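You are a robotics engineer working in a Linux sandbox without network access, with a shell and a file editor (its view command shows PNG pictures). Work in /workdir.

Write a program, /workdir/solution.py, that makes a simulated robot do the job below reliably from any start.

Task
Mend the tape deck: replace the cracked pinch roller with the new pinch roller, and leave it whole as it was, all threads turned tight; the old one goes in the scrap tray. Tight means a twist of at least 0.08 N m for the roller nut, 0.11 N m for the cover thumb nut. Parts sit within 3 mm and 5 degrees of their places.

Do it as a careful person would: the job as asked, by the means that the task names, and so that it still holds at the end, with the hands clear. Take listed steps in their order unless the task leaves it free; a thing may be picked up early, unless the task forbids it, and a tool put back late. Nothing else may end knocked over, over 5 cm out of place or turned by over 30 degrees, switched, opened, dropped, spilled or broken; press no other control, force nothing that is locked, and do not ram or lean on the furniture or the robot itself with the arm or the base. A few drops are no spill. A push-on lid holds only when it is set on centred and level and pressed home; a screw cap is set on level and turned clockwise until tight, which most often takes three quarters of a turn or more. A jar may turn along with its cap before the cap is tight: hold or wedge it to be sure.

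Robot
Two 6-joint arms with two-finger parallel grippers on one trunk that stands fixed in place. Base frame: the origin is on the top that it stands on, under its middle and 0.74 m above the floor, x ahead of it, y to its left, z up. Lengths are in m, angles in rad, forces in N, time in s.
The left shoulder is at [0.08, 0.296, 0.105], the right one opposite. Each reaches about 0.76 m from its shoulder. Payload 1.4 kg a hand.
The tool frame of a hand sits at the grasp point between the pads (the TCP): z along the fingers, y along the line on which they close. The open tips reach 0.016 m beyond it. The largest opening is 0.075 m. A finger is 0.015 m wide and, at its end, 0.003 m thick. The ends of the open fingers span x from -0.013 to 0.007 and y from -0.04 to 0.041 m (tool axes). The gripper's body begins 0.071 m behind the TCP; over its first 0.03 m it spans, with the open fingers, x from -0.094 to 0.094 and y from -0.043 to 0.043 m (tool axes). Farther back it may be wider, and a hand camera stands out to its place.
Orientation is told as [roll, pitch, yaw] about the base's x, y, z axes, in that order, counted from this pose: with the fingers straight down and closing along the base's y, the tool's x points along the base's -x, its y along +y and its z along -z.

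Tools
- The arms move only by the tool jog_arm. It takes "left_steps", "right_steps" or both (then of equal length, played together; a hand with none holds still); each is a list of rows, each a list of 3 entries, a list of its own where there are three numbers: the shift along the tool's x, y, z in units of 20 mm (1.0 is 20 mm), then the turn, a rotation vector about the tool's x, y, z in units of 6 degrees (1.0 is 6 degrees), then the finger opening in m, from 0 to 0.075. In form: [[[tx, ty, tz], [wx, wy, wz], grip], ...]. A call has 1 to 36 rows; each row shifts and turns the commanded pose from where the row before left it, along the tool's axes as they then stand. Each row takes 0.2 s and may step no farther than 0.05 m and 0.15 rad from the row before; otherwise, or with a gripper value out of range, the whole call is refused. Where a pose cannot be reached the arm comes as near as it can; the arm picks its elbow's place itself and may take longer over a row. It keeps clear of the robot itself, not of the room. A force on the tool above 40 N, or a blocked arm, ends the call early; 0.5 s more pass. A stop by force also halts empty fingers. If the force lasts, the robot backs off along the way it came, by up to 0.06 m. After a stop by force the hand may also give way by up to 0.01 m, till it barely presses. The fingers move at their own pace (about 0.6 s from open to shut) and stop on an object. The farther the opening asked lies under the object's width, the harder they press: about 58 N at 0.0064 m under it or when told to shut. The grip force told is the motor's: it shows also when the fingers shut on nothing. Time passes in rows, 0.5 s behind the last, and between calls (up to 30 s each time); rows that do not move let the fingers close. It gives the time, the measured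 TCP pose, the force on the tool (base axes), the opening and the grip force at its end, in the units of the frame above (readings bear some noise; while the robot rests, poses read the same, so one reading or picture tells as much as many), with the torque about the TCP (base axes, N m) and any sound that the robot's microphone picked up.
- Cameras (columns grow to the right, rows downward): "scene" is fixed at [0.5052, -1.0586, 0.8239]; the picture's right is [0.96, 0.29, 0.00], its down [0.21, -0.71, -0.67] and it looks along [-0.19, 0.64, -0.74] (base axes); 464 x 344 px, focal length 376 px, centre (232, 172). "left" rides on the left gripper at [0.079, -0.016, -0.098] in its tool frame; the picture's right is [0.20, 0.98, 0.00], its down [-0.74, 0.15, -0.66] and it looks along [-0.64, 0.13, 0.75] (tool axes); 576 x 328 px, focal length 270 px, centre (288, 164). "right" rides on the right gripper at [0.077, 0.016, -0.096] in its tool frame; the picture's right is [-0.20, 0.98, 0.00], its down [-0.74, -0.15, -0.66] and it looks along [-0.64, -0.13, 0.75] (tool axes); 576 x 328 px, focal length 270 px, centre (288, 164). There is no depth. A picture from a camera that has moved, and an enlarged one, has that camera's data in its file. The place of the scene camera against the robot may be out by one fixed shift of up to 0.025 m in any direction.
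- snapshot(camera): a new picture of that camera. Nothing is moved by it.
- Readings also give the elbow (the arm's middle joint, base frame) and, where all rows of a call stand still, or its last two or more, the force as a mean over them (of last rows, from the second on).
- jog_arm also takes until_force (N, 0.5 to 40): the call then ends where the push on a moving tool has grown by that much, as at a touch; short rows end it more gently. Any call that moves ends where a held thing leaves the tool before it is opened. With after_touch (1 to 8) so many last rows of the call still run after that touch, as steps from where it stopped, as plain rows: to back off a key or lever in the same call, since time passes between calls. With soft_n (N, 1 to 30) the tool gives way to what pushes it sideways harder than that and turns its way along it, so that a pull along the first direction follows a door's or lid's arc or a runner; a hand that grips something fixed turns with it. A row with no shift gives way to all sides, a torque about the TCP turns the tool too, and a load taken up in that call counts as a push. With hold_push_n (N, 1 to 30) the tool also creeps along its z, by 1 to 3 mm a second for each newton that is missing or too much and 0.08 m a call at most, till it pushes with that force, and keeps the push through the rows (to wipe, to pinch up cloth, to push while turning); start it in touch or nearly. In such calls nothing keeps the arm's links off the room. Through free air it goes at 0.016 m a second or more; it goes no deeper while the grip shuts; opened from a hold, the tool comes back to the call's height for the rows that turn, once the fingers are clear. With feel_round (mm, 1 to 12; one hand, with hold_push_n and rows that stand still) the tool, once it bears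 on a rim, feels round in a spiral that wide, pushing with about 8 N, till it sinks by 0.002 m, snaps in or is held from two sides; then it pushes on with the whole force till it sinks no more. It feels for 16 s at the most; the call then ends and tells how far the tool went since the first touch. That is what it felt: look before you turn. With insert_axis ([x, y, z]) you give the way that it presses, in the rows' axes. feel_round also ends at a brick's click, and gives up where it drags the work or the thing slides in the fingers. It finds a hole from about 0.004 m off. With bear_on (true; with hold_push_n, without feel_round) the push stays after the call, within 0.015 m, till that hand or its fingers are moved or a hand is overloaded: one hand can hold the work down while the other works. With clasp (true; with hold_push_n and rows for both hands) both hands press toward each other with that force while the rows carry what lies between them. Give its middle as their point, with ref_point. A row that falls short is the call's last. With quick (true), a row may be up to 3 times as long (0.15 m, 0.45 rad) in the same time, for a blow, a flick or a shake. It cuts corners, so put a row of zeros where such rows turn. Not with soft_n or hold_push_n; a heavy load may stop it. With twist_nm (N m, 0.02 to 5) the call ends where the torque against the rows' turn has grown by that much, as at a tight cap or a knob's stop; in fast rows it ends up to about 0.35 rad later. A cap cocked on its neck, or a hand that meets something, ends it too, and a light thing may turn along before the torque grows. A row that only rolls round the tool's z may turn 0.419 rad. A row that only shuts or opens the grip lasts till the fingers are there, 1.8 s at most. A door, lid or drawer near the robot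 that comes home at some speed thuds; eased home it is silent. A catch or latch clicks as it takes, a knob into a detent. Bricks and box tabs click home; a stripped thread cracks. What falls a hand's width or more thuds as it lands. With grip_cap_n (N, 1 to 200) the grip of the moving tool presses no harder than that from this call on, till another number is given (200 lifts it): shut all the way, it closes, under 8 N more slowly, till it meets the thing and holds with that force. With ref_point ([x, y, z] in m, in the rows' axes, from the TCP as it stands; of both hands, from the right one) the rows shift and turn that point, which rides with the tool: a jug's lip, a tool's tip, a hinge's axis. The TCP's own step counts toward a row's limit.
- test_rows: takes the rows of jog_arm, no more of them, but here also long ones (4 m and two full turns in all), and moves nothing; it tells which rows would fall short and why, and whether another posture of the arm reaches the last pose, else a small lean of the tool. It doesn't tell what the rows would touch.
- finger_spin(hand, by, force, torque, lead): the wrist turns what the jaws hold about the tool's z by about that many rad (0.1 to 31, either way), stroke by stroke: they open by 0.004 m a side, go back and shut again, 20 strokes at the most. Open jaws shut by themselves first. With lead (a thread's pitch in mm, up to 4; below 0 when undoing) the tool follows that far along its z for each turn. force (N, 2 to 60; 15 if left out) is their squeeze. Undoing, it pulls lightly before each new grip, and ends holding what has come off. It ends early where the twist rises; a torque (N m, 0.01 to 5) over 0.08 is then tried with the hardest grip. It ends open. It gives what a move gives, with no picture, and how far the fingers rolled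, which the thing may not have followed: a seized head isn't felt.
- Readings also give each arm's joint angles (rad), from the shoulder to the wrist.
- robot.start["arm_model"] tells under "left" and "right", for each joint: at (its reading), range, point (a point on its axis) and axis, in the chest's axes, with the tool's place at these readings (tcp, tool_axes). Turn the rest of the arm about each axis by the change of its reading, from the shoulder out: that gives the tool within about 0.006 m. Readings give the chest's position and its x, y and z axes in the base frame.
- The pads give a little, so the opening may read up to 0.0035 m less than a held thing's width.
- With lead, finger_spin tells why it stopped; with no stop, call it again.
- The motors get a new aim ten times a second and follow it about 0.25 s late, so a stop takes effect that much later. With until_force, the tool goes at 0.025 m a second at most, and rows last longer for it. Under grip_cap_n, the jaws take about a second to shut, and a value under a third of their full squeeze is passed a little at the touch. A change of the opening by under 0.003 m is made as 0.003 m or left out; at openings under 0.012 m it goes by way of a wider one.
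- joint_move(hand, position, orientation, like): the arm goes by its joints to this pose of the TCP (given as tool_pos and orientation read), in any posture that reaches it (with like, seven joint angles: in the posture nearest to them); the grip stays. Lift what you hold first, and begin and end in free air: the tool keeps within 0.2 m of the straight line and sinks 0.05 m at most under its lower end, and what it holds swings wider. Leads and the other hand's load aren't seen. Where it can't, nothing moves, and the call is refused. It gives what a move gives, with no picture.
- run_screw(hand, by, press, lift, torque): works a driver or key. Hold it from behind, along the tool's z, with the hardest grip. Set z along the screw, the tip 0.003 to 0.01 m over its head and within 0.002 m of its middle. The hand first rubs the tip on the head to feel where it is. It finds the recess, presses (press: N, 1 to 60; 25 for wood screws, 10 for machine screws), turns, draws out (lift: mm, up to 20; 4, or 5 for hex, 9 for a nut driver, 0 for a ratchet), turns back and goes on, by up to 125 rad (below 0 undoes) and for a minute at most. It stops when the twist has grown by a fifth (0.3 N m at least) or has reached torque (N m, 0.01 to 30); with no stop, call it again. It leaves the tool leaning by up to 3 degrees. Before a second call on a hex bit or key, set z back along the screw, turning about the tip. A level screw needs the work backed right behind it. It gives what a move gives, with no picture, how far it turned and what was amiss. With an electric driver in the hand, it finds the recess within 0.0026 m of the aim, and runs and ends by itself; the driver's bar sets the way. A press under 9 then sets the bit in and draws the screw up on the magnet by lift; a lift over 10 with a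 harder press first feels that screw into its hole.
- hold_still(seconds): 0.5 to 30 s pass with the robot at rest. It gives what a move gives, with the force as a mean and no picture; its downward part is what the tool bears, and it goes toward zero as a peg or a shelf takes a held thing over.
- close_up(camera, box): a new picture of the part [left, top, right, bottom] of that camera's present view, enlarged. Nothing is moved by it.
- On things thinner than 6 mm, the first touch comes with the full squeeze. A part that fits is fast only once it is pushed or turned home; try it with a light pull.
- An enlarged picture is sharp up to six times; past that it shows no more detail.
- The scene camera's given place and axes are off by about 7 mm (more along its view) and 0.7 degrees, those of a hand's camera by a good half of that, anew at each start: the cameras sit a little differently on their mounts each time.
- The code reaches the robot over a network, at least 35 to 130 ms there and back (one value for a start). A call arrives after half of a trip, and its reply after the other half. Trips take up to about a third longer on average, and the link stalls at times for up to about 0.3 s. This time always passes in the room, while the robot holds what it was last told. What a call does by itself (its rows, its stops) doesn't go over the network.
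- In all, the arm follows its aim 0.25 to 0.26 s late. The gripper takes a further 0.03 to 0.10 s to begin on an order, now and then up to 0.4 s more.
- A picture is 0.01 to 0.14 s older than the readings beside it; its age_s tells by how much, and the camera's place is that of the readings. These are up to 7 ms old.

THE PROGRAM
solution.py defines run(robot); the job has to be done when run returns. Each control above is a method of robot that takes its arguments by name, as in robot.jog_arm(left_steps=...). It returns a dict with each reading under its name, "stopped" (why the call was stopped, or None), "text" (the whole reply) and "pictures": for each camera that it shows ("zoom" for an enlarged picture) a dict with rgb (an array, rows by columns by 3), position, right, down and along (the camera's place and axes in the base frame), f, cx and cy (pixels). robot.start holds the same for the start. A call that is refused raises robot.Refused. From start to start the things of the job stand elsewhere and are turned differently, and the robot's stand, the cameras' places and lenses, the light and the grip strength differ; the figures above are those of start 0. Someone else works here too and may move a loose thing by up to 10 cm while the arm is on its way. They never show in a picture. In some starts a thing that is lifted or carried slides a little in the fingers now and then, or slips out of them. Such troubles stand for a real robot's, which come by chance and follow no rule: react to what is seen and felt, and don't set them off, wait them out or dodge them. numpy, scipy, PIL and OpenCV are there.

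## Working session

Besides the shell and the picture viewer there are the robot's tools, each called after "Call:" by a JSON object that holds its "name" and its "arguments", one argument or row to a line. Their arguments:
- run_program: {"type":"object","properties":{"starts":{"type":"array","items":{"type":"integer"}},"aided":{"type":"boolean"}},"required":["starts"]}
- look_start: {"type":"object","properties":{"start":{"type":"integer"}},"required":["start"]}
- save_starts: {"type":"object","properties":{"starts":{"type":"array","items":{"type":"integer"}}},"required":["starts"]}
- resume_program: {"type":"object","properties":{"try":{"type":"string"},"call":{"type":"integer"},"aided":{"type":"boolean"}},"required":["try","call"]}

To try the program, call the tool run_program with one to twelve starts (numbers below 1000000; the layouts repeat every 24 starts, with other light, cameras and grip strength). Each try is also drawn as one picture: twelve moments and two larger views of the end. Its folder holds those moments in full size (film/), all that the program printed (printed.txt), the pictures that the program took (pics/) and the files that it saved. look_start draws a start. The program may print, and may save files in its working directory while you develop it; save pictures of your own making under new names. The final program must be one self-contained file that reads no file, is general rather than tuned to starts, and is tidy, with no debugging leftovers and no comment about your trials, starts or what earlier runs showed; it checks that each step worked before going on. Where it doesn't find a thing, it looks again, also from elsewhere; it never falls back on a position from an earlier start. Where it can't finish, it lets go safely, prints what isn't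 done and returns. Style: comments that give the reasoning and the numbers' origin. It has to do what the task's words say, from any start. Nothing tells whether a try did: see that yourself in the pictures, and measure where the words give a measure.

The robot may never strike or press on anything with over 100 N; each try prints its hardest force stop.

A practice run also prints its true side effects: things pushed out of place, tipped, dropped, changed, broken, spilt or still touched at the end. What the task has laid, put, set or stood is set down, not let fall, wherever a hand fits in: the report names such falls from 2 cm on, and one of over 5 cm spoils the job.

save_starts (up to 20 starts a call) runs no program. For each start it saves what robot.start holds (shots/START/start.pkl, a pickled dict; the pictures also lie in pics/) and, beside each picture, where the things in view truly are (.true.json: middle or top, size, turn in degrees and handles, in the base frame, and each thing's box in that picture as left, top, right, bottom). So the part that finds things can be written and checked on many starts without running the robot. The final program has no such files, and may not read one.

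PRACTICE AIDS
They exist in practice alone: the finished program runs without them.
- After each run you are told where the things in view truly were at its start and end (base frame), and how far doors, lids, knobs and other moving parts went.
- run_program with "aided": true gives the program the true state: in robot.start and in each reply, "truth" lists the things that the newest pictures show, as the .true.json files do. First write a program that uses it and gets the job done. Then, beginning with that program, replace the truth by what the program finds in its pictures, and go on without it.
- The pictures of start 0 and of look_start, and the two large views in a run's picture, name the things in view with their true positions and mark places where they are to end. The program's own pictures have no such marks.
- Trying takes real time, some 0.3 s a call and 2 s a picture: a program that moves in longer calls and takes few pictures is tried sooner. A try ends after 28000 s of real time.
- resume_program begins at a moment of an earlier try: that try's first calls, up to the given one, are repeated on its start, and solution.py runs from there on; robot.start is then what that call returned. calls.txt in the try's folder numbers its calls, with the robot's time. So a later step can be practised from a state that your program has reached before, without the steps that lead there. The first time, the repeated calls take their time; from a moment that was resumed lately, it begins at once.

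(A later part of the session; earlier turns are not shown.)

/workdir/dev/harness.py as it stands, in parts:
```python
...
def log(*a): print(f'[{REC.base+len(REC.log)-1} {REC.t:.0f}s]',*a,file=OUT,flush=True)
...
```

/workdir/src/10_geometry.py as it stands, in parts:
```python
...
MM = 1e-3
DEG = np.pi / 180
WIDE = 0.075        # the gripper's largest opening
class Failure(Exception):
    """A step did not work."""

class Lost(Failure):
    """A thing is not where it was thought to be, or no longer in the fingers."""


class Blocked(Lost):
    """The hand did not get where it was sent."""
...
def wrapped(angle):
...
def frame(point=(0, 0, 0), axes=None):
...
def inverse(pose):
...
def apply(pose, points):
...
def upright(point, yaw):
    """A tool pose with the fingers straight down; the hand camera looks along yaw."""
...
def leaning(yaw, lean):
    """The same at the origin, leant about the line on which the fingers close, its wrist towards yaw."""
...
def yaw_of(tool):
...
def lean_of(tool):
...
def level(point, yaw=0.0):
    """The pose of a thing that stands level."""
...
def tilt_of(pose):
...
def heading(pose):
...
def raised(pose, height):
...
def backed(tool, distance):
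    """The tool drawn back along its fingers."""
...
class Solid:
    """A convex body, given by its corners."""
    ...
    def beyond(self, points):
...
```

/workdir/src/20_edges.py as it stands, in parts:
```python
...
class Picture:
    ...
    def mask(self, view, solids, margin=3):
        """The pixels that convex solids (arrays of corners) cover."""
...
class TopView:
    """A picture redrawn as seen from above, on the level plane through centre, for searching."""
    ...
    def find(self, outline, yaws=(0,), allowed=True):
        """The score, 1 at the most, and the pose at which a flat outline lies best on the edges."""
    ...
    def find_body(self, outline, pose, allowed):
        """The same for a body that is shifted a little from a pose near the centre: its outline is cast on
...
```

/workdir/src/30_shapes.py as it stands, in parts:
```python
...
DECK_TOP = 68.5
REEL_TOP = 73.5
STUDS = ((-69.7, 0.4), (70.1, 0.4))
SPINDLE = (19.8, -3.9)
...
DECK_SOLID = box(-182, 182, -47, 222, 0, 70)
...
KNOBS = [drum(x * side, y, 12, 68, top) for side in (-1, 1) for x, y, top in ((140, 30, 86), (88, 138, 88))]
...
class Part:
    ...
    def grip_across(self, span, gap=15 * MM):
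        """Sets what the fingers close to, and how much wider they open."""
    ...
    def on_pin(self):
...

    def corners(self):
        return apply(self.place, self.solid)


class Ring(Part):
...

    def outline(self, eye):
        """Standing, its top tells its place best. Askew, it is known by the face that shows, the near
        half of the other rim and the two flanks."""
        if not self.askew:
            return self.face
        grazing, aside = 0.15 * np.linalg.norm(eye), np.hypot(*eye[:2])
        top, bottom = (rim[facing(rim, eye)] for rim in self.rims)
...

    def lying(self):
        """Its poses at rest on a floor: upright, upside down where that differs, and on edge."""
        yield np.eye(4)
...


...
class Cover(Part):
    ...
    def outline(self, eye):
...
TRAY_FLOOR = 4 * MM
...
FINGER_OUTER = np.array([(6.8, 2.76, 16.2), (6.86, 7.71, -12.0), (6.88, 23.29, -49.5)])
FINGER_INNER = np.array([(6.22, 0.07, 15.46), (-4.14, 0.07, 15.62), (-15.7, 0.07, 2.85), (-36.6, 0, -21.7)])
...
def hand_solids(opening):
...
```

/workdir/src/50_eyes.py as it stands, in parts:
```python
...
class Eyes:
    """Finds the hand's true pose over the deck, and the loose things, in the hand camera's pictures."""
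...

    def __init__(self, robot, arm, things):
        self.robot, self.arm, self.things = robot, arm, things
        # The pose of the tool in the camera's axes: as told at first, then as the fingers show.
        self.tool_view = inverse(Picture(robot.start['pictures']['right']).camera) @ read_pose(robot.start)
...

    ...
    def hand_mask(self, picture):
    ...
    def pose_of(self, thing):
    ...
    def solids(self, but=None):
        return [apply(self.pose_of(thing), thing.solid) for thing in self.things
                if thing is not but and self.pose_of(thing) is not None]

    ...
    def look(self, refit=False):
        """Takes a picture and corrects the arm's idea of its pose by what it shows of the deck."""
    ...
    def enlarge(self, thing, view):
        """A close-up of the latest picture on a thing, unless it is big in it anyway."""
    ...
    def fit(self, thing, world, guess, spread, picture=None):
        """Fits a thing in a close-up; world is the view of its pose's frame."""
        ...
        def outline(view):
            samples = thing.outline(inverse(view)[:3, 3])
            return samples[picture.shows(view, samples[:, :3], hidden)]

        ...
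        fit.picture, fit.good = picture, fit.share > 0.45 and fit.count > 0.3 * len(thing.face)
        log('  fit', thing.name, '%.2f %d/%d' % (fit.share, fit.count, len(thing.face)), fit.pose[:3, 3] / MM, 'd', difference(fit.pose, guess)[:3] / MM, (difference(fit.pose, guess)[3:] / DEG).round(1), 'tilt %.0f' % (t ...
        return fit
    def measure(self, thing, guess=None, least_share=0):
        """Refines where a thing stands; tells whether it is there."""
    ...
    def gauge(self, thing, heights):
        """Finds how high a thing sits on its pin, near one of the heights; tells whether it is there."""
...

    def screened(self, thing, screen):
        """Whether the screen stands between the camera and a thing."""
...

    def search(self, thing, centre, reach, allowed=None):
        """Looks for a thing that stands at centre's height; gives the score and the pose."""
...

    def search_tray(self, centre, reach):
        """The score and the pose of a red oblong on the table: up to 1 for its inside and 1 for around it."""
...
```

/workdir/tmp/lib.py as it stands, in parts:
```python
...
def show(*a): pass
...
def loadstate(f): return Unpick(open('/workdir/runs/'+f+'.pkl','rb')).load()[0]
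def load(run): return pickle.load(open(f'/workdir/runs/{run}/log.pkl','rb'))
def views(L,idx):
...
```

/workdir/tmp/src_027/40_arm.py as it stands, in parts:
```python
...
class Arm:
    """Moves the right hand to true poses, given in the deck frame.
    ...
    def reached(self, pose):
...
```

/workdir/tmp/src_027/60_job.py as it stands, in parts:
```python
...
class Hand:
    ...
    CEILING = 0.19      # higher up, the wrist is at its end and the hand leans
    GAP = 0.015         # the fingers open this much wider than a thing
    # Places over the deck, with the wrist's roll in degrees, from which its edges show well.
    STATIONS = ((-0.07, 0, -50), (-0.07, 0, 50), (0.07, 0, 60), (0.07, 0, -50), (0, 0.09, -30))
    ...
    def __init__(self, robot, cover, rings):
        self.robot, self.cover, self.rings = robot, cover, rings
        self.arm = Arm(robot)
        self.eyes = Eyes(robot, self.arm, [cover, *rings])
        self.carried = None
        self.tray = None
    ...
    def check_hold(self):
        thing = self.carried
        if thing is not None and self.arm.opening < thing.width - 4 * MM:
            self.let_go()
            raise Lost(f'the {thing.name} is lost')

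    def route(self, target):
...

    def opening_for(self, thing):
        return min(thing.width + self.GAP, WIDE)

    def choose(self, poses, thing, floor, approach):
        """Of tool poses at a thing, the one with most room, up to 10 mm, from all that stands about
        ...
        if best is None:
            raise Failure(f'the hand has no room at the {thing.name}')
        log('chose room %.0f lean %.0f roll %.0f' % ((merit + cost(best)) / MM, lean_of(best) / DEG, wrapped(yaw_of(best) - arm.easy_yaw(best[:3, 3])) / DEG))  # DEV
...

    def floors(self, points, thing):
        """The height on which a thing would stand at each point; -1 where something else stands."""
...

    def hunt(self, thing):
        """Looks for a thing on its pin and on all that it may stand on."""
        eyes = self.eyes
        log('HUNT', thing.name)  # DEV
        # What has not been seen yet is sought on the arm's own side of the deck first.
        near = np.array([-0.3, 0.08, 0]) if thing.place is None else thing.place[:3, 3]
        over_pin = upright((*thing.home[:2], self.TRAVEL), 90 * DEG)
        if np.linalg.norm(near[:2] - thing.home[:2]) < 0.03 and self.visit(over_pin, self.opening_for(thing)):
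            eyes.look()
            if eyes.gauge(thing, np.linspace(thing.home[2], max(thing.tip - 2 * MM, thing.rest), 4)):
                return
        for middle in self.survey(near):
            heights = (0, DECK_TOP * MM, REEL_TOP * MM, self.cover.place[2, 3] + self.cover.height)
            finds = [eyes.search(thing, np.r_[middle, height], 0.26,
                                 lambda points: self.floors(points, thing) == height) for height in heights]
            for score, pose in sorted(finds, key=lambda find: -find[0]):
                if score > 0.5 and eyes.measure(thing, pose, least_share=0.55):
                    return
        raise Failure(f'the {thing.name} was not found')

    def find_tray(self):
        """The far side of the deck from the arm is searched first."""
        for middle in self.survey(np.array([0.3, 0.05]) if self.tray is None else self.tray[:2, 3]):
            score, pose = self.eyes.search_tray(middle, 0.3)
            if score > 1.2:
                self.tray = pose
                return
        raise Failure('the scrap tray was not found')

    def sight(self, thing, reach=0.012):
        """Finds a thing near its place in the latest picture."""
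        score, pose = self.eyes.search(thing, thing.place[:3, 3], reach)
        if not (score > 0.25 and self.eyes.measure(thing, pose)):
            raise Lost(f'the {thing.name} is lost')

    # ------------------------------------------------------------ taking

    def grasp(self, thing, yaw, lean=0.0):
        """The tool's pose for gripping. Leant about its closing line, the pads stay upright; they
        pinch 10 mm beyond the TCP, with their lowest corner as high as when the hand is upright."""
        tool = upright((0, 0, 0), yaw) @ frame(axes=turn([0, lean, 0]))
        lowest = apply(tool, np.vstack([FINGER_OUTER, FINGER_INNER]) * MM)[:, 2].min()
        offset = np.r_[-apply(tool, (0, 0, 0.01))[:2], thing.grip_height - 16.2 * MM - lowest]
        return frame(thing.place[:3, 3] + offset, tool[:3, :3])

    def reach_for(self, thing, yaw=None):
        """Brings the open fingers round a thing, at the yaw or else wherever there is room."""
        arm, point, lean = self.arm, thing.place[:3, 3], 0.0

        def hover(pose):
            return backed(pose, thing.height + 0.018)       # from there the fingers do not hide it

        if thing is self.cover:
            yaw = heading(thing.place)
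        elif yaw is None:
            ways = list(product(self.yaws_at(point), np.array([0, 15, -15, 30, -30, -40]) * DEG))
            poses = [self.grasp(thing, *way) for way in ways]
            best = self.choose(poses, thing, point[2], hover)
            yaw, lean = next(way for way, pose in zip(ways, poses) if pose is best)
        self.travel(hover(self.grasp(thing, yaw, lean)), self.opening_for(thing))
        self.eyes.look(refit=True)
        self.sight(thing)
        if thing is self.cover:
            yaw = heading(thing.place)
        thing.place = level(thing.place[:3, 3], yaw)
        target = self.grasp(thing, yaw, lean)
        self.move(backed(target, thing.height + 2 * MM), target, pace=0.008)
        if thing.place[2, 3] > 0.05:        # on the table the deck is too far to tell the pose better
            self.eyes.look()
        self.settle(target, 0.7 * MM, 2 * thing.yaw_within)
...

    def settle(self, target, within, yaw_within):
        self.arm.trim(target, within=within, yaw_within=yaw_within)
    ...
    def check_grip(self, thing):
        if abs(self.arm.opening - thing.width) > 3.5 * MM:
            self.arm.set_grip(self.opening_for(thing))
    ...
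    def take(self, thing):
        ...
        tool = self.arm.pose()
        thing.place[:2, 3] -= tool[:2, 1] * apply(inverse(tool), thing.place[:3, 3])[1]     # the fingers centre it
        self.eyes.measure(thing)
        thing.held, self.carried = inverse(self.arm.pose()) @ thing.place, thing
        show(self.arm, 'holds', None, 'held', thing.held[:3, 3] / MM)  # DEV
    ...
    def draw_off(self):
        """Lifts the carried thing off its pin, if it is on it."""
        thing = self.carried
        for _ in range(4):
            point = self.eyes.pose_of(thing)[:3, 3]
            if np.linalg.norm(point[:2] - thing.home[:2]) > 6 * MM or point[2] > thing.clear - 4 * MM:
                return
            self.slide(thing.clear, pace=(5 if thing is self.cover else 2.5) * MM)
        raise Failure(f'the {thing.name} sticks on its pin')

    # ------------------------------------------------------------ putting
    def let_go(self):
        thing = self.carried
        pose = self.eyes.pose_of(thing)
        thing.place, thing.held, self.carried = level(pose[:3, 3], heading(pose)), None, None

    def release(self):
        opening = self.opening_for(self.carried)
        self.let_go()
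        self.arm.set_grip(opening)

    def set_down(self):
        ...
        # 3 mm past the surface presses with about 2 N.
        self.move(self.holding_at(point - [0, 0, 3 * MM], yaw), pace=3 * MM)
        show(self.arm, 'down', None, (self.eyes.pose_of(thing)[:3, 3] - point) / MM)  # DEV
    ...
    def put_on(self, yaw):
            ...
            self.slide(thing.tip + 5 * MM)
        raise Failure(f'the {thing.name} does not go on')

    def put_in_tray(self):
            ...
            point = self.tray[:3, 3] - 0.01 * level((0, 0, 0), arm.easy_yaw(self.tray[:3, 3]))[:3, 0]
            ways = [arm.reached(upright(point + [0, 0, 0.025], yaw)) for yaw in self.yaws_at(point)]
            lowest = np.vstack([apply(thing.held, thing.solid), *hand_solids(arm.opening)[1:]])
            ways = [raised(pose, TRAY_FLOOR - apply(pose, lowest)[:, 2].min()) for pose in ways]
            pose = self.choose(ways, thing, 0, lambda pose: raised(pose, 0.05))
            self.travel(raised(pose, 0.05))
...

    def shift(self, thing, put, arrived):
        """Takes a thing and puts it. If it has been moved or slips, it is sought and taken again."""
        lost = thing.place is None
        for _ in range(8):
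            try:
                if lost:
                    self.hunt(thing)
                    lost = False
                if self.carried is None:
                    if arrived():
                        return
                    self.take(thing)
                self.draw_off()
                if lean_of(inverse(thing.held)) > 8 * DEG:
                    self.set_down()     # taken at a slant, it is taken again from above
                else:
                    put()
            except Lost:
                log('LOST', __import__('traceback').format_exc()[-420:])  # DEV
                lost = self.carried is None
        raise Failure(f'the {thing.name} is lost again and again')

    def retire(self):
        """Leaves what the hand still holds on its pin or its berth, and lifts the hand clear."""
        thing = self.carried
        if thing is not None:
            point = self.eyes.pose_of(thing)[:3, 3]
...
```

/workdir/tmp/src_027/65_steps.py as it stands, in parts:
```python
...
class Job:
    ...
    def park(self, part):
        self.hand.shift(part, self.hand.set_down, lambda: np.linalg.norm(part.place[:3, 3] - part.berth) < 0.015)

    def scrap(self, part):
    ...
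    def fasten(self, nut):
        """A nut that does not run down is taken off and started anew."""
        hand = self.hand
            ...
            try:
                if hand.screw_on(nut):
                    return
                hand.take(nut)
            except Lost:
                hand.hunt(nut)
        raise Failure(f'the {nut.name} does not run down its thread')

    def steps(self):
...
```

```bash
cd /workdir; cp -r src tmp/src_mid; python3 - <<'EOF'
import re
def sub(f,a,b,n=1):
    s=open(f).read()
    assert s.count(a)>=1,(f,a)
    if n==1: assert s.count(a)==1,(f,a,s.count(a))
    open(f,'w').write(s.replace(a,b))
S='src/30_shapes.py'
sub(S,'''    def corners(self):
        return apply(self.place, self.solid)
''','''    def radius(self):
        return self.solid[:, 0].max()

    def corners(self):
        return apply(self.place, self.solid)
''')
sub(S,'''    def outline(self, eye):
        """Standing, its top tells its place best. Askew, it is known by the face that shows, the near
        half of the other rim and the two flanks."""
        if not self.askew:
            return self.face
''','''    def outline(self, eye, whole):
        """Standing, its top tells its place best. Its whole outline is the face that shows, the near
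        half of the other rim and the two flanks."""
        if not whole:
            return self.face
''')
sub(S,'''    def outline(self, eye):
        holes =''','''    def outline(self, eye, _whole):
        holes =''')
sub(S,'''    def lying(self):
        """It may come to rest''','''    def top(self):
        """The middle of its label."""
        return apply(self.place, (0, 0, 42 * MM))

    def lying(self):
        """It may come to rest''')
E='src/50_eyes.py'
sub(E,'''    def __init__(self, robot, arm, things):
        self.robot, self.arm, self.things = robot, arm, things
''','''    PERCHES = np.arange(77, 102, 8) * MM            # heights at which a ring may lodge among the heads and posts

    def __init__(self, robot, arm, cover, rings):
        self.robot, self.arm, self.cover, self.rings = robot, arm, cover, rings
''')
sub(E,'''        return [apply(self.pose_of(thing), thing.solid) for thing in self.things
''','''        return [apply(self.pose_of(thing), thing.solid) for thing in (self.cover, *self.rings)
''')
sub(E,'''            samples = thing.outline(inverse(view)[:3, 3])
''','''            samples = thing.outline(inverse(view)[:3, 3], thing.askew or spread is self.ANYHOW)
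''')
sub(E,"""'tilt %.0f' % (tilt_of(fit.pose) / DEG) if thing.askew else '')""","""'tilt %.0f' % (tilt_of(fit.pose) / DEG) if spread is self.ANYHOW else '')""")
s=open(E).read()
a=s.index('    def screened(');b=s.index('    def search(self');c=s.index('    def search_tray(')
search=s[b:c]
new='''    def screened(self, thing):
        """Whether the cover stands between the camera and a ring."""
        cover, eye = Solid(self.cover.corners()), inverse(self.view())[:3, 3]
        ray = np.linspace(apply(thing.place, thing.middle), eye)
        return thing is not self.cover and min(cover.beyond(point[None]) for point in ray) < 2 * MM

    def floors(self, points, thing):
        """The height on which a thing would stand at each point; -1 where something else stands."""
        x, y = np.abs(points[..., 0]) / MM, points[..., 1] / MM
        floors = np.select([np.hypot(x - 88, y - 138) < 43, (x < 181) & (y > -46) & (y < 221), (x < 330) & (y > 250)],
                           [REEL_TOP * MM, DECK_TOP * MM, -1], 0)
        if thing is not self.cover:
            inside = np.all(np.abs(apply(inverse(self.cover.place), points)[..., :2]) < [0.086, 0.028], axis=-1)
            floors[inside] = self.cover.top()[2]
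            others = [ring.place[:2, 3] for ring in self.rings if ring is not thing and ring.place is not None]
            for taken in others + [knob[:, :2].mean(0) for knob in KNOBS]:
                floors[np.linalg.norm(points[..., :2] - taken, axis=-1) < 0.018] = -1
        return floors

    def storeys(self):
        return 0, DECK_TOP * MM, REEL_TOP * MM, self.cover.top()[2]

'''+search+'''    def search_floors(self, thing, middle):
        """The score and the pose of the best find on each floor, the best first."""
        finds = [self.search(thing, np.r_[middle, height], 0.26, lambda points: self.floors(points, thing) == height)
                 for height in self.storeys()]
        return sorted(finds, key=lambda find: -find[0])

    def rummage(self, thing, picture, hidden, spot, reach, cell, allowed=None):
        """The score and the pose for each way in which a fallen thing may lie near a level pose."""
        centre = apply(spot, (0, 0, 0.7 * thing.height))
        top = TopView(picture, self.view(), centre, reach + thing.radius() + 0.018, cell, hidden)
        free = top.seen & (np.abs(top.points - centre).max(axis=2) <= reach)
        if allowed is not None:
            free &= allowed(top.points)
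        poses = [spot @ way for way in thing.lying()] if free.any() else []
        return [top.find_body(thing.outline(apply(inverse(pose), top.eye), True), pose, free) for pose in poses]

    def suspects(self, ring, middle):
        """The likeliest spots in the picture at which a ring lies, however it does. It is sought patch
        by patch, for its look changes across the picture."""
        view, finds = self.view(), []
        for height in (*self.storeys(), *self.PERCHES):
            def allowed(points):
                if height in self.storeys():
                    return self.floors(points, ring) == height
                return (self.floors(points, ring) < height) & np.all(np.abs(points[..., :2]) < [0.08, 0.037], axis=2)

            taller = [solid for solid in (DECK_SOLID, *KNOBS, *self.solids(but=ring)) if solid[:, 2].max() > height + 3 * MM]
            hidden = self.hand_mask(self.picture) | self.picture.mask(view, taller, margin=1)
            for step in product(np.linspace(-0.15, 0.15, 11), repeat=2):
                if np.hypot(*step) < 0.16:
                    patch = self.rummage(ring, self.picture, hidden, level((*(middle + step), height)), 0.015, 1 * MM, allowed)
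                    score, pose = max(patch, key=lambda find: find[0], default=(0, None))
                    if score > 0.55:        # a ring scores 0.6 to 0.9
                        finds.append((score, level((*apply(pose, ring.middle)[:2], height))))
        log('  suspects', [('%.2f' % score, spot[:3, 3] / MM) for score, spot in sorted(finds, key=lambda find: -find[0])[:6]])  # DEV
        return [spot for _, spot in sorted(finds, key=lambda find: -find[0])[:4]]

    def examine(self, thing, spots):
        """Finds how a fallen thing lies near one of the spots; tells whether it is there."""
        picture = self.enlarge(thing, self.view() @ spots[len(spots) // 2])
        hidden, cell = self.hand_mask(picture), 0.005 * thing.radius() ** 0.5
        finds = [find for spot in spots for find in self.rummage(thing, picture, hidden, spot, 8 * MM, cell)]
        finds.sort(key=lambda find: -find[0])
        fits = [self.fit(thing, self.view(), pose, self.ANYHOW, picture) for _, pose in finds[:5 + 2 * len(spots)]]
        # With so much freedom, a wrong fit finds up to 0.6 of the edges, and more on another ring.
        others = [Solid(corners) for corners in (*KNOBS, *self.solids(but=thing))]
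        fits = [fit for fit in fits if fit.share > 0.65 and fit.count > 0.6 * len(thing.face)
                and all(other.beyond(apply(fit.pose, [thing.middle])) > 1 * MM for other in others)]
        if not fits:
            return False
        pose = max(fits, key=lambda fit: fit.count * fit.share).pose
        x, y, z = pose[:3, 3]
        floor, = self.floors(pose[None, :3, 3], thing)
        even = tilt_of(pose) * thing.radius() < 2.2 * MM        # a standing ring seems to tilt by up to 6 degrees
        thing.place, thing.askew = level((x, y, floor), heading(pose)), False
        if not (even and (self.gauge(thing, [z]) if thing.on_pin() else abs(z - floor) < 5 * MM)):
            thing.place, thing.askew = pose, True
        log('  EXAMINED', thing.name, 'askew' if thing.askew else 'stands', apply(pose, thing.middle) / MM, 'tilt %.0f' % (tilt_of(pose) / DEG))  # DEV
        return True

'''
open(E,'w').write(s[:a]+new+s[c:])

J='src/60_job.py'
sub(J,"    GAP = 0.015         # the fingers open this much wider than a thing\n","")
sub(J,'''        self.robot, self.cover, self.rings = robot, cover, rings
        self.arm = Arm(robot)
        self.eyes = Eyes(robot, self.arm, [cover, *rings])
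''','''        self.robot, self.cover = robot, cover
        self.arm = Arm(robot)
        self.eyes = Eyes(robot, self.arm, cover, rings)
''')
sub(J,"self.arm.opening < thing.width - 4 * MM","self.arm.opening < thing.span - 4 * MM")
sub(J,'''    def opening_for(self, thing):
        return min(thing.width + self.GAP, WIDE)

''','')
s=open(J).read()
a=s.index('    def floors(self');b=s.index('    def find_tray(')
s=s[:a]+'''    def hunt(self, thing):
        """Looks for a thing on all that it may stand on. What has been seen before may have fallen:
        back on its pin, or over."""
        eyes, fallen = self.eyes, thing.place is not None
        log('HUNT', thing.name)  # DEV
        # What has not been seen yet is sought on the arm's own side of the deck first.
        near, thing.askew = thing.place[:3, 3].copy() if fallen else np.array([-0.3, 0.08, 0]), False
        if fallen and self.visit(upright((*thing.home[:2], self.TRAVEL), 90 * DEG), WIDE):
            eyes.look()
            heights = np.linspace(thing.home[2], max(thing.tip - 2 * MM, thing.rest), 4)
            gauged = eyes.gauge(thing, heights)
            if eyes.examine(thing, [level((*thing.home[:2], height)) for height in heights]) or gauged:
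                return
        for middle in self.survey(near):
            finds = eyes.search_floors(thing, middle)
            if any(score > 0.5 and eyes.measure(thing, pose, least_share=0.55) for score, pose in finds):
                if fallen:
                    eyes.examine(thing, [thing.place])
                return
            if thing is self.cover:
                spots = [[raised(finds[0][1], height) for height in (0, 0.012, 0.024, 0.036)]]
            else:
                spots = [[spot] for spot in eyes.suspects(thing, middle)] if fallen else []
            if any(eyes.examine(thing, some) for some in spots):
                return
        raise Failure(f'the {thing.name} was not found')

'''+s[b:]
a=s.index('    def sight(self');b=s.index('    def settle(')
s=s[:a]+'''    def sight(self, thing, reach=0.012):
        """Finds a thing near its place in the latest picture."""
        score, pose = (1, thing.place) if thing.askew else self.eyes.search(thing, thing.place[:3, 3], reach)
        if not (score > 0.25 and self.eyes.measure(thing, pose) or self.eyes.screened(thing)):
            raise Lost(f'the {thing.name} is lost')

    # ------------------------------------------------------------ taking

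    def grasp(self, thing, yaw, lean=0.0):
        """The tool's pose for gripping. Leant about its closing line, the pads stay upright. They pinch
        10 mm beyond the TCP, and reach 7 mm below the thing's middle, but not down to its floor."""
        tool, middle = leaning(yaw, lean), apply(thing.place, thing.middle)
        bottom = max(thing.corners()[:, 2].min() + 1.8 * MM, middle[2] - 7 * MM)
        lowest = apply(tool, np.vstack([FINGER_OUTER, FINGER_INNER]) * MM)[:, 2].min()
        return frame((*(middle - apply(tool, (0, 0, 0.01)))[:2], bottom - lowest), tool[:3, :3])

    def short_of(self, thing, grasp, room=0.018):
        """The hand drawn back from a grasp past the thing's top; 18 mm past it, the fingers do not hide it."""
        return backed(grasp, min(np.ptp(thing.corners()[:, 2]), thing.width) + room)

    def square_lean(self, thing, yaw):
        """The lean at which the fingers point most squarely at a thing's top."""
        ahead, _, up = apply(level((0, 0, 0), -yaw), thing.place[:3, 2])
        return np.clip(np.arctan2(ahead, up), -40 * DEG, 40 * DEG)

    def choose_grip(self, ring):
        """The yaw and the lean for gripping a ring across its rim or, on edge, by its faces. Where room
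        is short, the fingers open less. On the cover, a ring that lies over is taken as near as can
        be from its top's side."""
        middle = apply(ring.place, ring.middle)
        yaws = self.yaws_at(middle)
        share = np.abs(ring.place[1, 2] * np.cos(yaws) - ring.place[0, 2] * np.sin(yaws))   # its axis along the closing line
        rim, faces = yaws[share < np.sin(12 * DEG)], yaws[share > np.cos(15 * DEG)]
        leans = np.array([0, 15, -15, 30, -30, -40]) * DEG
        sets = [(span, gap, list(product(some, leans)))
                for gap in (15 * MM, 7 * MM) for span, some in ((ring.width, rim), (ring.height, faces))]
        if ring.askew and np.linalg.norm(middle - self.cover.top()) < 0.03:
            sets.insert(0, (ring.width, 15 * MM, [(yaw, self.square_lean(ring, yaw)) for yaw in rim]))
        for span, gap, ways in sets:
            ring.grip_across(span, gap)
            poses = [self.grasp(ring, *way) for way in ways]
            with suppress(Cramped):
                best = self.choose(poses, ring, ring.corners()[:, 2].min(), lambda pose: self.short_of(ring, pose))
                return next(way for way, pose in zip(ways, poses) if pose is best)
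        raise Cramped(f'the hand has no room at the {ring.name}')

    def reach_for(self, thing, yaw=None):
        """Brings the open fingers round a thing, at the yaw or else wherever there is room."""
        def way():
            if thing is self.cover:
                return heading(thing.place), self.square_lean(thing, heading(thing.place)) * thing.askew
            return chosen

        thing.grip_across(thing.width)
        chosen = self.choose_grip(thing) if yaw is None and thing is not self.cover else (yaw, 0.0)
        self.travel(self.short_of(thing, self.grasp(thing, *way())), thing.opening)
        self.eyes.look(refit=True)
        self.sight(thing)
        if not thing.askew:
            thing.place = level(thing.place[:3, 3], way()[0])
        target = self.grasp(thing, *way())
        above = self.short_of(thing, target, 2 * MM)
        if thing.opening < thing.span + 10 * MM:
            self.move(above, pace=0.008)
            self.settle(above, 0.7 * MM, 2 * thing.yaw_within)
        self.move(above, target, pace=0.008)
        if thing.place[2, 3] > 0.05:        # on the table the deck is too far to tell the pose better
            self.eyes.look()
        self.settle(target, 0.7 * MM, 2 * thing.yaw_within)
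        show(self.arm, 'at ' + thing.name, target)  # DEV

'''+s[b:]
s=s.replace("raise Failure(f'the hand has no room at the {thing.name}')","raise Cramped(f'the hand has no room at the {thing.name}')")
s=s.replace("abs(self.arm.opening - thing.width) > 3.5 * MM","abs(self.arm.opening - thing.span) > 3.5 * MM")
s=re.sub(r"self\.opening_for\((\w+)\)",r"\1.opening",s)
open(J,'w').write(s)
sub(J,'''        thing.place[:2, 3] -= tool[:2, 1] * apply(inverse(tool), thing.place[:3, 3])[1]     # the fingers centre it
        self.eyes.measure(thing)
''','''        thing.place[:2, 3] -= tool[:2, 1] * apply(inverse(tool) @ thing.place, thing.middle)[1]     # the fingers centre it
        self.eyes.measure(thing)
        thing.grip_across(thing.span)
''')
sub(J,'''        """Lifts the carried thing off its pin, if it is on it."""
        thing = self.carried
        for _ in range(4):
            point = self.eyes.pose_of(thing)[:3, 3]
            if np.linalg.norm(point[:2] - thing.home[:2]) > 6 * MM or point[2] > thing.clear - 4 * MM:
                return
            self.slide(thing.clear, pace=(5 if thing is self.cover else 2.5) * MM)
        raise Failure(f'the {thing.name} sticks on its pin')
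''','''        """Lifts the carried thing off its pin, if that is under it."""
        thing = self.carried
        for _ in range(4):
            point = self.eyes.pose_of(thing)[:3, 3]
            if np.linalg.norm(point[:2] - thing.home[:2]) > thing.radius() or point[2] > thing.clear - 4 * MM:
                return
            self.slide(thing.clear, pace=(5 if thing is self.cover else 2.5) * MM)
        self.release()
        raise Lost(f'the {thing.name} sticks on its pin')
''')
sub(J,'''        thing.place, thing.held, self.carried = level(pose[:3, 3], heading(pose)), None, None

    def release(self):
        opening = self.opening_for(self.carried)
        self.let_go()
        self.arm.set_grip(opening)
''','''        thing.place = pose if thing.askew else level(pose[:3, 3], heading(pose))
        thing.held, self.carried = None, None

    def release(self):
        opening = self.carried.opening
        self.let_go()
        self.arm.set_grip(opening)

    def lowered(self, pose, floor):
        """The pose at the height where the carried thing or a finger touches the floor."""
        corners = np.vstack([apply(self.carried.held, self.carried.solid), *hand_solids(self.arm.opening)[1:]])
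        return raised(pose, floor - apply(pose, corners)[:, 2].min())

    def stand_up(self):
        """Lays a ring that was taken askew on the cover, where the hand has room to lean 45 degrees either
        way. So it goes from its top onto its edge, and from there onto its foot; the last 12 degrees it falls."""
        ring, stand = self.carried, self.cover.top()
        slant = np.arctan2(-ring.held[0, 2], -ring.held[2, 2])
        if not ring.BOSS:
            slant = wrapped(2 * slant) / 2
        aim = np.sign(slant) * 90 * DEG * np.ceil((abs(slant) - 57 * DEG) / (90 * DEG))
        # Rolled aside, the wrist can lean the hand both ways. A ring that is held by its faces is laid for that.
        lean, rolls = np.clip(aim - slant, -45 * DEG, 45 * DEG), (70, 80, 90, 100, 110)
        if ring.span != ring.width:
            lean, rolls = 0, (0, 10, 20)
        ways = [leaning(self.arm.easy_yaw(stand) + side * roll * DEG, lean) for side in (-1, 1) for roll in rolls]
        ways = [self.lowered(frame(stand - apply(way @ ring.held, ring.middle)) @ way, stand[2]) for way in ways]
        pose = self.choose(ways, ring, stand[2], lambda pose: raised(pose, 0.02))
        self.travel(raised(pose, 0.012))
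        self.eyes.look()
        self.move(raised(pose, -4 * MM), slack=0.02, pace=3 * MM)
        show(self.arm, 'laid', pose, 'slant %.0f lean %.0f' % (slant / DEG, lean / DEG))  # DEV
        self.release()
        self.move(raised(pose, 0.035), pace=8 * MM)
        self.travel(upright(stand + [0, 0, 0.06], yaw_of(pose)), WIDE)
        self.eyes.look()
        if not self.eyes.examine(ring, [level(stand)]):
            raise Lost(f'the {ring.name} is lost')
''')
sub(J,'''        thing = self.carried
        point, yaw = thing.berth, thing.berth_yaw
''','''        thing = self.carried
        if thing.askew and thing is not self.cover:
            return self.stand_up()
        point, yaw, thing.askew = thing.berth, thing.berth_yaw, False
''')
sub(J,"self.move(self.holding_at(point - [0, 0, 3 * MM], yaw), pace=3 * MM)","self.move(self.holding_at(point - [0, 0, 3 * MM], yaw), slack=0.03, pace=3 * MM)")
sub(J,"raise Failure(f'the {thing.name} does not go on')","raise Blocked(f'the {thing.name} does not go on')")
sub(J,'''            ways = [arm.reached(upright(point + [0, 0, 0.025], yaw)) for yaw in self.yaws_at(point)]
            lowest = np.vstack([apply(thing.held, thing.solid), *hand_solids(arm.opening)[1:]])
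            ways = [raised(pose, TRAY_FLOOR - apply(pose, lowest)[:, 2].min()) for pose in ways]
''','''            ways = [self.lowered(arm.reached(upright(point + [0, 0, 0.025], yaw)), TRAY_FLOOR) for yaw in self.yaws_at(point)]
''')
s=open(J).read()
a=s.index('    def shift(self');b=s.index('    def retire(')
s=s[:a]+'''    def shift(self, thing, put, arrived):
        """Takes a thing and puts it. If it has been moved or slips, it is sought and taken again.
        What was taken at a slant, or would not go where it was put, is set down for a better grip."""
        lost, hindered, trouble = thing.place is None, False, Failure(f'the {thing.name} does not stay in its place')
        for _ in range(16):
            try:
                if lost:
                    self.hunt(thing)
                    lost = False
                if self.carried is None:
                    if arrived():
                        return
                    self.take(thing)
                    hindered = False
                if thing is self.cover or not thing.askew:
                    self.draw_off()
                if hindered or thing.askew or lean_of(inverse(thing.held)) > 8 * DEG:
                    self.set_down()
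                else:
                    put()
            except Lost as error:
                log('LOST', __import__('traceback').format_exc()[-420:])  # DEV
                lost, hindered, trouble = self.carried is None, not hindered, Failure(f'{error} again and again')
        raise trouble

'''+s[b:]
open(J,'w').write(s)
sub('src/10_geometry.py','''class Lost(Failure):''','''class Cramped(Failure):
    """There is no room for the hand."""


class Lost(Failure):''')
T='src/65_steps.py'
sub(T,"        self.hand.shift(part, self.hand.set_down, lambda: np.linalg.norm(part.place[:3, 3] - part.berth) < 0.015)","""        self.hand.shift(part, self.hand.set_down,
                        lambda: np.linalg.norm(part.place[:3, 3] - part.berth) < 0.015 and not part.askew)""")
sub(T,'''        """A nut that does not run down is taken off and started anew."""''','''        """A nut that does not run down is taken off, looked at and started anew."""''')
sub(T,'''            try:
                if hand.screw_on(nut):
                    return
                hand.take(nut)
            except Lost:
                hand.hunt(nut)
''','''            with suppress(Lost):
                if hand.screw_on(nut):
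                    return
                self.park(nut)
            hand.hunt(nut)
''')
EOF
grep -n "opening_for\|self.rings\|\.things\|identify\|grip_height" src/*.py; dev/build.sh dev/e11.py
```

```text
src/50_eyes.py:12:        self.robot, self.arm, self.cover, self.rings = robot, arm, cover, rings
src/50_eyes.py:36:        return [apply(self.pose_of(thing), thing.solid) for thing in (self.cover, *self.rings)
src/50_eyes.py:173:            others = [ring.place[:2, 3] for ring in self.rings if ring is not thing and ring.place is not None]
built
```

```bash
cd /workdir; python3 - <<'EOF'
def sub(f,a,b):
    s=open(f).read()
    assert s.count(a)==1,(f,a,s.count(a))
    open(f,'w').write(s.replace(a,b))
E='src/50_eyes.py';J='src/60_job.py'
sub(E,"thing.askew or spread is self.ANYHOW)","spread is self.ANYHOW)")
sub(E,"for point in ray) < 2 * MM","for point in ray) < thing.radius() / 2")
sub(E,'''    def examine(self, thing, spots):''','''    def nearer(self, pose, height):
        """The pose moved up by the height, along the line of sight."""
        ray = inverse(self.view())[:3, 3] - pose[:3, 3]
        return frame(ray * height / ray[2]) @ pose

    def examine(self, thing, spots):''')
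sub(J,"spots = [[raised(finds[0][1], height) for height in (0, 0.012, 0.024, 0.036)]]","spots = [[eyes.nearer(finds[0][1], height) for height in (0, 0.012, 0.024, 0.036)]]")
sub(J,'''        """Finds a thing near its place in the latest picture."""
        score, pose = (1, thing.place) if thing.askew else self.eyes.search(thing, thing.place[:3, 3], reach)
        if not (score > 0.25 and self.eyes.measure(thing, pose) or self.eyes.screened(thing)):
''','''        """Finds a thing near its place in the latest picture. If it is half hidden, the grip will tell."""
        score, pose = (1, thing.place) if thing.askew else self.eyes.search(thing, thing.place[:3, 3], reach)
        if not (score > 0.25 and self.eyes.measure(thing, pose) or thing.askew or self.eyes.screened(thing)):
''')
sub(J,'''        lost, hindered, trouble = thing.place is None, False, Failure(f'the {thing.name} does not stay in its place')
''','''        lost, setbacks, trouble = thing.place is None, 0, f'the {thing.name} does not stay in its place'
''')
sub(J,"                    hindered = False\n","                    setbacks = 0\n")
sub(J,"if hindered or thing.askew","if setbacks % 3 == 2 or thing.askew")
sub(J,'''lost, hindered, trouble = self.carried is None, not hindered, Failure(f'{error} again and again')
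        raise trouble''','''lost, setbacks, trouble = self.carried is None, setbacks + 1, error
        raise Failure(trouble)''')
sub(J,"or would not go where it was put, is set down","or twice did not get there, is set down")
EOF
cat > tmp/t34.py <<'EOF'
exec(open('/workdir/tmp/lib.py').read())
def renew(job):
    """bring a pickled job of run 027 up to the present classes"""
    class R: pass
    for a,cls,args in (('cover',Cover,()),('left_nut',Nut,('left thumb nut', (11.0, 2.7), 13, (*STUDS[0], 110), 123, (-66, 64), 0.8)),('right_nut',Nut,('right thumb nut', (11.0, 2.7), 13, (*STUDS[1], 110), 123, (66, 64), 0.8)),
      ('roller_nut',Nut,('roller nut', (11.5, 3.3), 11.3, (*SPINDLE, 93.7), 102, (118, -14), 1.0)),('spacer',Ring,('spacer', (10.5, 3.4), 6.8, (*SPINDLE, 86.6), 102, (120, 72))),
      ('old_roller',Ring,('cracked roller', (16, 8.1), 13, (*SPINDLE, 73.5), 102, (-125, -10))),('new_roller',Ring,('new roller', (16, 8.1, 3.3), 13, (*SPINDLE, 73.5), 102, (-125, -10)))):
        t=getattr(job,a);pl,h=t.place,t.held;t.__dict__.update(cls(*args).__dict__);t.place,t.held=pl,h
    e=job.hand.eyes;e.cover,e.rings=e.things[0],e.things[1:]
    return job
if __name__=='__main__':
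  CASES=[(75,1,'left_nut',[82,86,93,97,101,108],(-78,-16),[111]),(76,4,'roller_nut',[239],(19.8,-3.9),[93.7,96,98,100]),(87,4,'roller_nut',[263,270,274],(-13,-14),[68.5]),(72,11,'left_nut',[85,722,729,735,746,755,776],(-59,65),[68.5]),
   (72,1,'left_nut',[21],(-69.7,0),[110,114,117,121]),(72,5,'roller_nut',[251,255,259,275,281],(55,-9),[68.5]),(72,8,'roller_nut',[573,578,584],(50,32),[68.5]),(72,8,'roller_nut',[594,604,610],(118,-15),[68.5]),(80,5,'spacer',[253],(20,-4),[86.6,91,95,100]),(72,11,'left_nut',[739],(38,27),[110]),(80,5,'spacer',[272],(184,31),[0])]
  keep=[]
  def log(*a):
    if 'EXAM' in a[0]: keep.append(a)
  for st,step,key,idx,where,hs in CASES:
    job=renew(loadstate(f'027_start{st}/s{step}'));ring=getattr(job,key);E=job.hand.eyes;L=load(f'027_start{st}')
    for i in idx:
        while L[i][0]!='close_up': i+=1
        (view,p,tv,op),=views(L,[i]);t0=time.time();E.view=lambda:view;E.enlarge=lambda *a:p;job.hand.arm.opening=op;keep.clear()
        ok=E.examine(ring,[level(np.r_[where,h]*MM) for h in hs])
        print(st,key,i,'%.1fs'%(time.time()-t0),ok,*(keep[0][2:] if keep else ()))
  CASES=[(75,1,'left_nut',[81,85],(-78,-16)),(76,4,'roller_nut',[242,245],(16,-5)),(80,5,'spacer',[256,259,262],(-3,-30)),(87,4,'roller_nut',[262,266],(-13,-14)),(72,11,'left_nut',[734,738],(-59,65))]
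  def log(*a): print(*a)
  for st,step,key,idx,where in CASES:
    job=renew(loadstate(f'027_start{st}/s{step}'));ring=getattr(job,key);E=job.hand.eyes;L=load(f'027_start{st}')
    for i in idx:
        while L[i][0]!='snapshot': i+=1
        (view,p,tv,op),=views(L,[i]);view=tv@inverse(L[i+1][2]['state'][0]) if L[i+1][0]=='close_up' else view
        E.view=lambda:view;E.picture=p;job.hand.arm.opening=op;P=inverse(view)@tv;t0=time.time()
        print(st,i,where,end='');E.suspects(ring,P[:2,3]-0.04*P[:2,0]);print('    %.1fs'%(time.time()-t0))
EOF
python3 tmp/t34.py 2>&1 | cut -c1-260 | sed 's/array//g'
```

```text
75 left_nut 82 0.3s False
75 left_nut 86 0.3s True askew [-79.16 -16.15 122.87] tilt 91
75 left_nut 93 0.2s True askew [-78.81 -16.5  122.44] tilt 90
75 left_nut 97 0.2s False
75 left_nut 101 0.2s True askew [-78.91 -16.25 122.49] tilt 90
75 left_nut 108 0.2s True askew [-78.82 -16.49 122.41] tilt 90
76 roller_nut 239 0.5s True askew [ 15.54  -6.75 107.8 ] tilt 12
87 roller_nut 263 0.1s True askew [-13.43 -11.13  72.02] tilt 178
87 roller_nut 270 0.2s True askew [-13.35 -11.39  72.26] tilt 180
87 roller_nut 274 0.2s True askew [-13.1  -11.28  72.84] tilt 180
72 left_nut 85 0.2s True askew [-57.85  67.23  74.05] tilt 179
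72 left_nut 722 0.2s True askew [-57.7   66.79  74.66] tilt 179
72 left_nut 729 0.2s True askew [-57.65  67.04  74.2 ] tilt 179
72 left_nut 735 0.2s True askew [-59.51  64.65  74.35] tilt 179
72 left_nut 746 0.2s True askew [-59.51  65.03  73.95] tilt 180
72 left_nut 755 0.1s True askew [-58.86  64.87  74.33] tilt 179
72 left_nut 776 0.2s True askew [-60.08  64.69  74.3 ] tilt 180
72 left_nut 21 0.5s True stands [-73.04  -1.06 123.76] tilt 4
72 roller_nut 251 0.2s True askew [56.08 -8.3  72.19] tilt 176
72 roller_nut 255 0.2s True askew [55.78 -8.89 71.63] tilt 179
72 roller_nut 259 0.2s True askew [55.93 -8.64 72.06] tilt 178
72 roller_nut 275 0.2s True askew [56.07 -8.49 71.6 ] tilt 179
72 roller_nut 281 0.2s False
72 roller_nut 573 0.2s True stands [50.78 32.02 74.66] tilt 0
72 roller_nut 578 0.2s True stands [50.76 31.79 74.7 ] tilt 6
72 roller_nut 584 0.2s True stands [50.36 32.11 74.68] tilt 5
72 roller_nut 594 0.2s True stands [117.95 -14.92  76.15] tilt 2
72 roller_nut 604 0.2s True stands [117.89 -15.01  76.  ] tilt 3
72 roller_nut 610 0.2s True stands [118.32 -14.64  75.43] tilt 1
80 spacer 253 0.3s False
72 left_nut 739 0.2s False
80 spacer 272 0.1s False
75 81 (-78, -16)  suspects []
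    8.5s
75 85 (-78, -16)  suspects [('0.63', ([-79.06, -16.25, 111.  ]))]
    8.1s
76 242 (16, -5)  suspects []
    10.0s
76 245 (16, -5)  suspects [('0.79', ([-47.83,  35.14, 101.  ])), ('0.75', ([15.17, -4.86, 93.  ])), ('0.69', ([ 16.17,  -8.86, 101.  ])), ('0.62', ([ 15.17,  -8.86, 101.  ])), ('0.61', ([16.17, -4.86, 93.  ]))]
    10.2s
80 256 (-3, -30)  suspects []
    6.8s
80 259 (-3, -30)  suspects [('0.75', ([-46.04,  36.  , 101.  ])), ('0.66', ([-43.04,  32.  , 101.  ])), ('0.62', ([-45.04,  34.  ,  93.  ])), ('0.58', ([-44.04,  33.  ,  93.  ]))]
    6.8s
80 262 (-3, -30)  suspects [('0.74', ([-63.32,  36.05,  93.  ])), ('0.66', ([-62.32,  25.05, 101.  ])), ('0.62', ([-62.32,  26.05,  93.  ])), ('0.59', ([-63.32,  36.05,  85.  ]))]
    6.6s
87 262 (-13, -14)  suspects [('0.91', ([-12.69, -11.21,  68.5 ])), ('0.85', ([-11.69, -16.21,  77.  ])), ('0.79', ([-10.69, -19.21,  85.  ])), ('0.74', ([-52.69,  35.79, 101.  ])), ('0.71', ([20.31, -6.21, 93.  ])), ('0.70', ([19.
    11.1s
87 266 (-13, -14)  suspects []
    10.8s
72 734 (-59, 65)  suspects [('0.81', ([-59.  ,  65.33,  68.5 ])), ('0.78', ([-60.  ,  64.33,  68.5 ]))]
    10.5s
72 738 (-59, 65)  suspects []
    7.9s
```

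```bash
cd /workdir; python3 - <<'EOF'
def sub(f,a,b):
    s=open(f).read()
    assert s.count(a)==1,(f,a,s.count(a))
    open(f,'w').write(s.replace(a,b))
E='src/50_eyes.py';J='src/60_job.py';S='src/30_shapes.py'
sub(E,'''            taller = [solid for solid in (DECK_SOLID, *KNOBS, *self.solids(but=ring)) if solid[:, 2].max() > height + 3 * MM]
            hidden = self.hand_mask(self.picture) | self.picture.mask(view, taller, margin=1)
''','''            cover, *others = self.solids(but=ring)
            taller = [solid for solid in (DECK_SOLID, cover) if solid[:, 2].max() > height + 3 * MM]
            hidden = self.hand_mask(self.picture) | self.picture.mask(view, [*taller, *others, *KNOBS], margin=1)
''')
sub(S,'''    def radius(self):''','''    def pin_heights(self):
        return np.linspace(self.home[2], max(self.tip - 2 * MM, self.rest), 4)

    def radius(self):''')
sub(S,'''    def corners(self):''','''    def overhangs_pin(self, pose):
        return np.linalg.norm(pose[:2, 3] - self.home[:2]) < self.radius()

    def corners(self):''')
sub(E,"if not (even and (self.gauge(thing, [z]) if thing.on_pin() else abs(z - floor) < 5 * MM)):",
      "if not (even and (self.gauge(thing, thing.pin_heights()) if thing.overhangs_pin(pose) else abs(z - floor) < 5 * MM)):")
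sub(J,'''            heights = np.linspace(thing.home[2], max(thing.tip - 2 * MM, thing.rest), 4)
            gauged = eyes.gauge(thing, heights)
            if eyes.examine(thing, [level((*thing.home[:2], height)) for height in heights]) or gauged:
''','''            gauged = eyes.gauge(thing, thing.pin_heights())
            if eyes.examine(thing, [level((*thing.home[:2], height)) for height in thing.pin_heights()]) or gauged:
''')
sub(J,'''            point = self.eyes.pose_of(thing)[:3, 3]
            if np.linalg.norm(point[:2] - thing.home[:2]) > thing.radius() or point[2] > thing.clear - 4 * MM:
''','''            pose = self.eyes.pose_of(thing)
            if not thing.overhangs_pin(pose) or pose[2, 3] > thing.clear - 4 * MM:
''')
EOF
sed -i "s/CASES=\[(75,1,'left_nut',\[81,85\].*/CASES=[(80,5,'spacer',[252,256,259,262,265,268,271,274],(-3,-30)),(76,4,'roller_nut',[245],(16,-5))]/" tmp/t34.py; python3 tmp/t34.py 2>&1 | cut -c1-260 | sed 's/array//g' | tail -20; python3 tmp/pic.py 027_start80 tmp/a.png 3 0.8 252 256 259 262 265 268
```

```text
72 left_nut 739 0.2s False
80 spacer 272 0.1s False
80 252 (-3, -30)  suspects []
    7.2s
80 256 (-3, -30)  suspects []
    7.0s
80 259 (-3, -30)  suspects []
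    6.9s
80 262 (-3, -30)  suspects []
    6.7s
80 265 (-3, -30)  suspects []
    7.1s
80 268 (-3, -30)  suspects [('0.75', ([ -7.9 , -30.87,  68.5 ])), ('0.67', ([-13.9 , -31.87,  77.  ]))]
    7.6s
80 271 (-3, -30)  suspects []
    6.1s
80 275 (-3, -30)  suspects []
    6.6s
76 245 (16, -5)  suspects []
    10.3s
```

View /workdir/tmp/a.png

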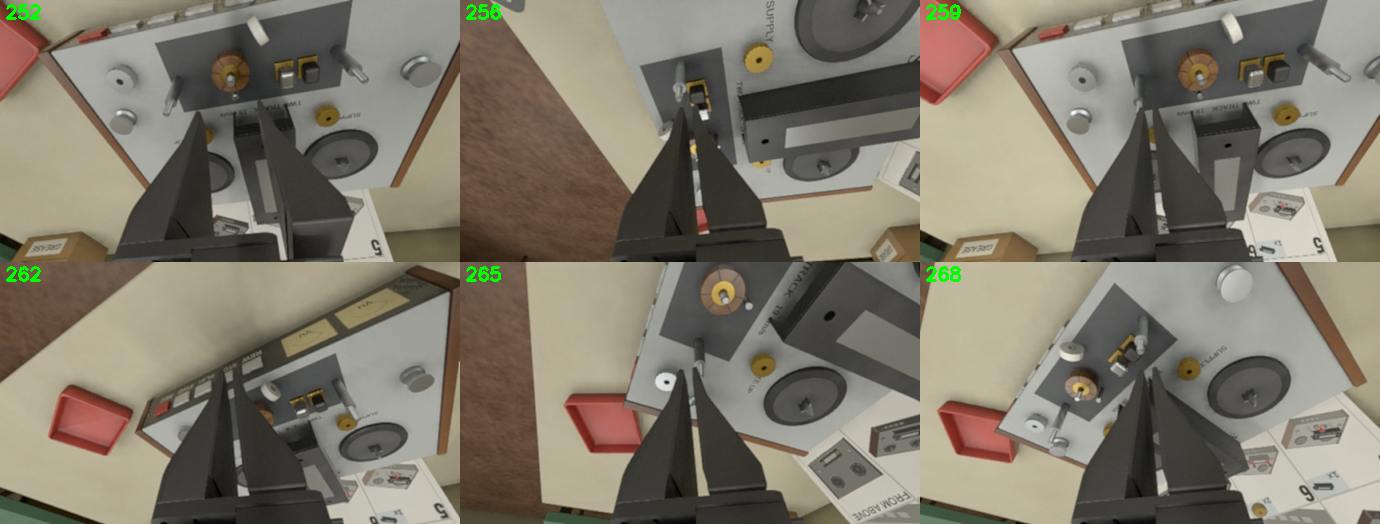

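```bash
cd /workdir; cat > tmp/t35.py <<'EOF'
__name__='x';exec(open('/workdir/tmp/t34.py').read())
for st,step,key,idx,where,h in [(80,5,'spacer',[252,259,262,268],(-8,-31),68.5),(75,1,'left_nut',[81,85,92,96,100],(-79,-16),111)]:
    job=renew(loadstate(f'027_start{st}/s{step}'));ring=getattr(job,key);E=job.hand.eyes;L=load(f'027_start{st}')
    for i in idx:
        while L[i][0]!='snapshot': i+=1
        (view,p,tv,op),=views(L,[i]);view=tv@inverse(L[i+1][2]['state'][0]) if L[i+1][0]=='close_up' else view
        E.view=lambda:view;E.picture=p;job.hand.arm.opening=op
        f=E.rummage(ring,p,E.hand_mask(p),level(np.r_[where,h]*MM),.015,1*MM)
        f.sort(key=lambda f:-f[0]);print(st,i,[('%.2f'%s,(apply(q,ring.middle)/MM).round().tolist(),round(tilt_of(q)/DEG)) for s,q in f[:3]])
EOF
python3 tmp/t35.py
```

```text
80 252 [('0.44', [-8.0, -32.0, 79.0], 90), ('0.39', [-7.0, -31.0, 79.0], 90), ('0.37', [6.0, -27.0, 72.0], 0)]
80 259 [('0.43', [-6.0, -34.0, 79.0], 90), ('0.40', [-10.0, -32.0, 72.0], 0), ('0.34', [-12.0, -32.0, 79.0], 90)]
80 262 [('0.54', [-8.0, -34.0, 79.0], 90), ('0.45', [-8.0, -34.0, 79.0], 90), ('0.41', [-7.0, -32.0, 79.0], 90)]
80 268 [('0.71', [-9.0, -31.0, 79.0], 90), ('0.69', [-8.0, -31.0, 79.0], 90), ('0.50', [-8.0, -32.0, 79.0], 90)]
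75 81 [('0.53', [-79.0, -16.0, 122.0], 90), ('0.53', [-79.0, -16.0, 122.0], 90), ('0.46', [-79.0, -16.0, 119.0], 0)]
75 85 [('0.67', [-79.0, -16.0, 122.0], 90), ('0.58', [-75.0, -19.0, 116.0], 180), ('0.57', [-77.0, -19.0, 119.0], 0)]
75 92 [('0.66', [-77.0, -16.0, 119.0], 0), ('0.54', [-76.0, -16.0, 116.0], 180), ('0.54', [-79.0, -17.0, 122.0], 90)]
75 96 [('0.53', [-79.0, -16.0, 122.0], 90), ('0.53', [-79.0, -16.0, 122.0], 90), ('0.49', [-79.0, -16.0, 119.0], 0)]
75 100 [('0.67', [-78.0, -17.0, 122.0], 90), ('0.59', [-75.0, -19.0, 116.0], 180), ('0.56', [-77.0, -19.0, 119.0], 0)]
```

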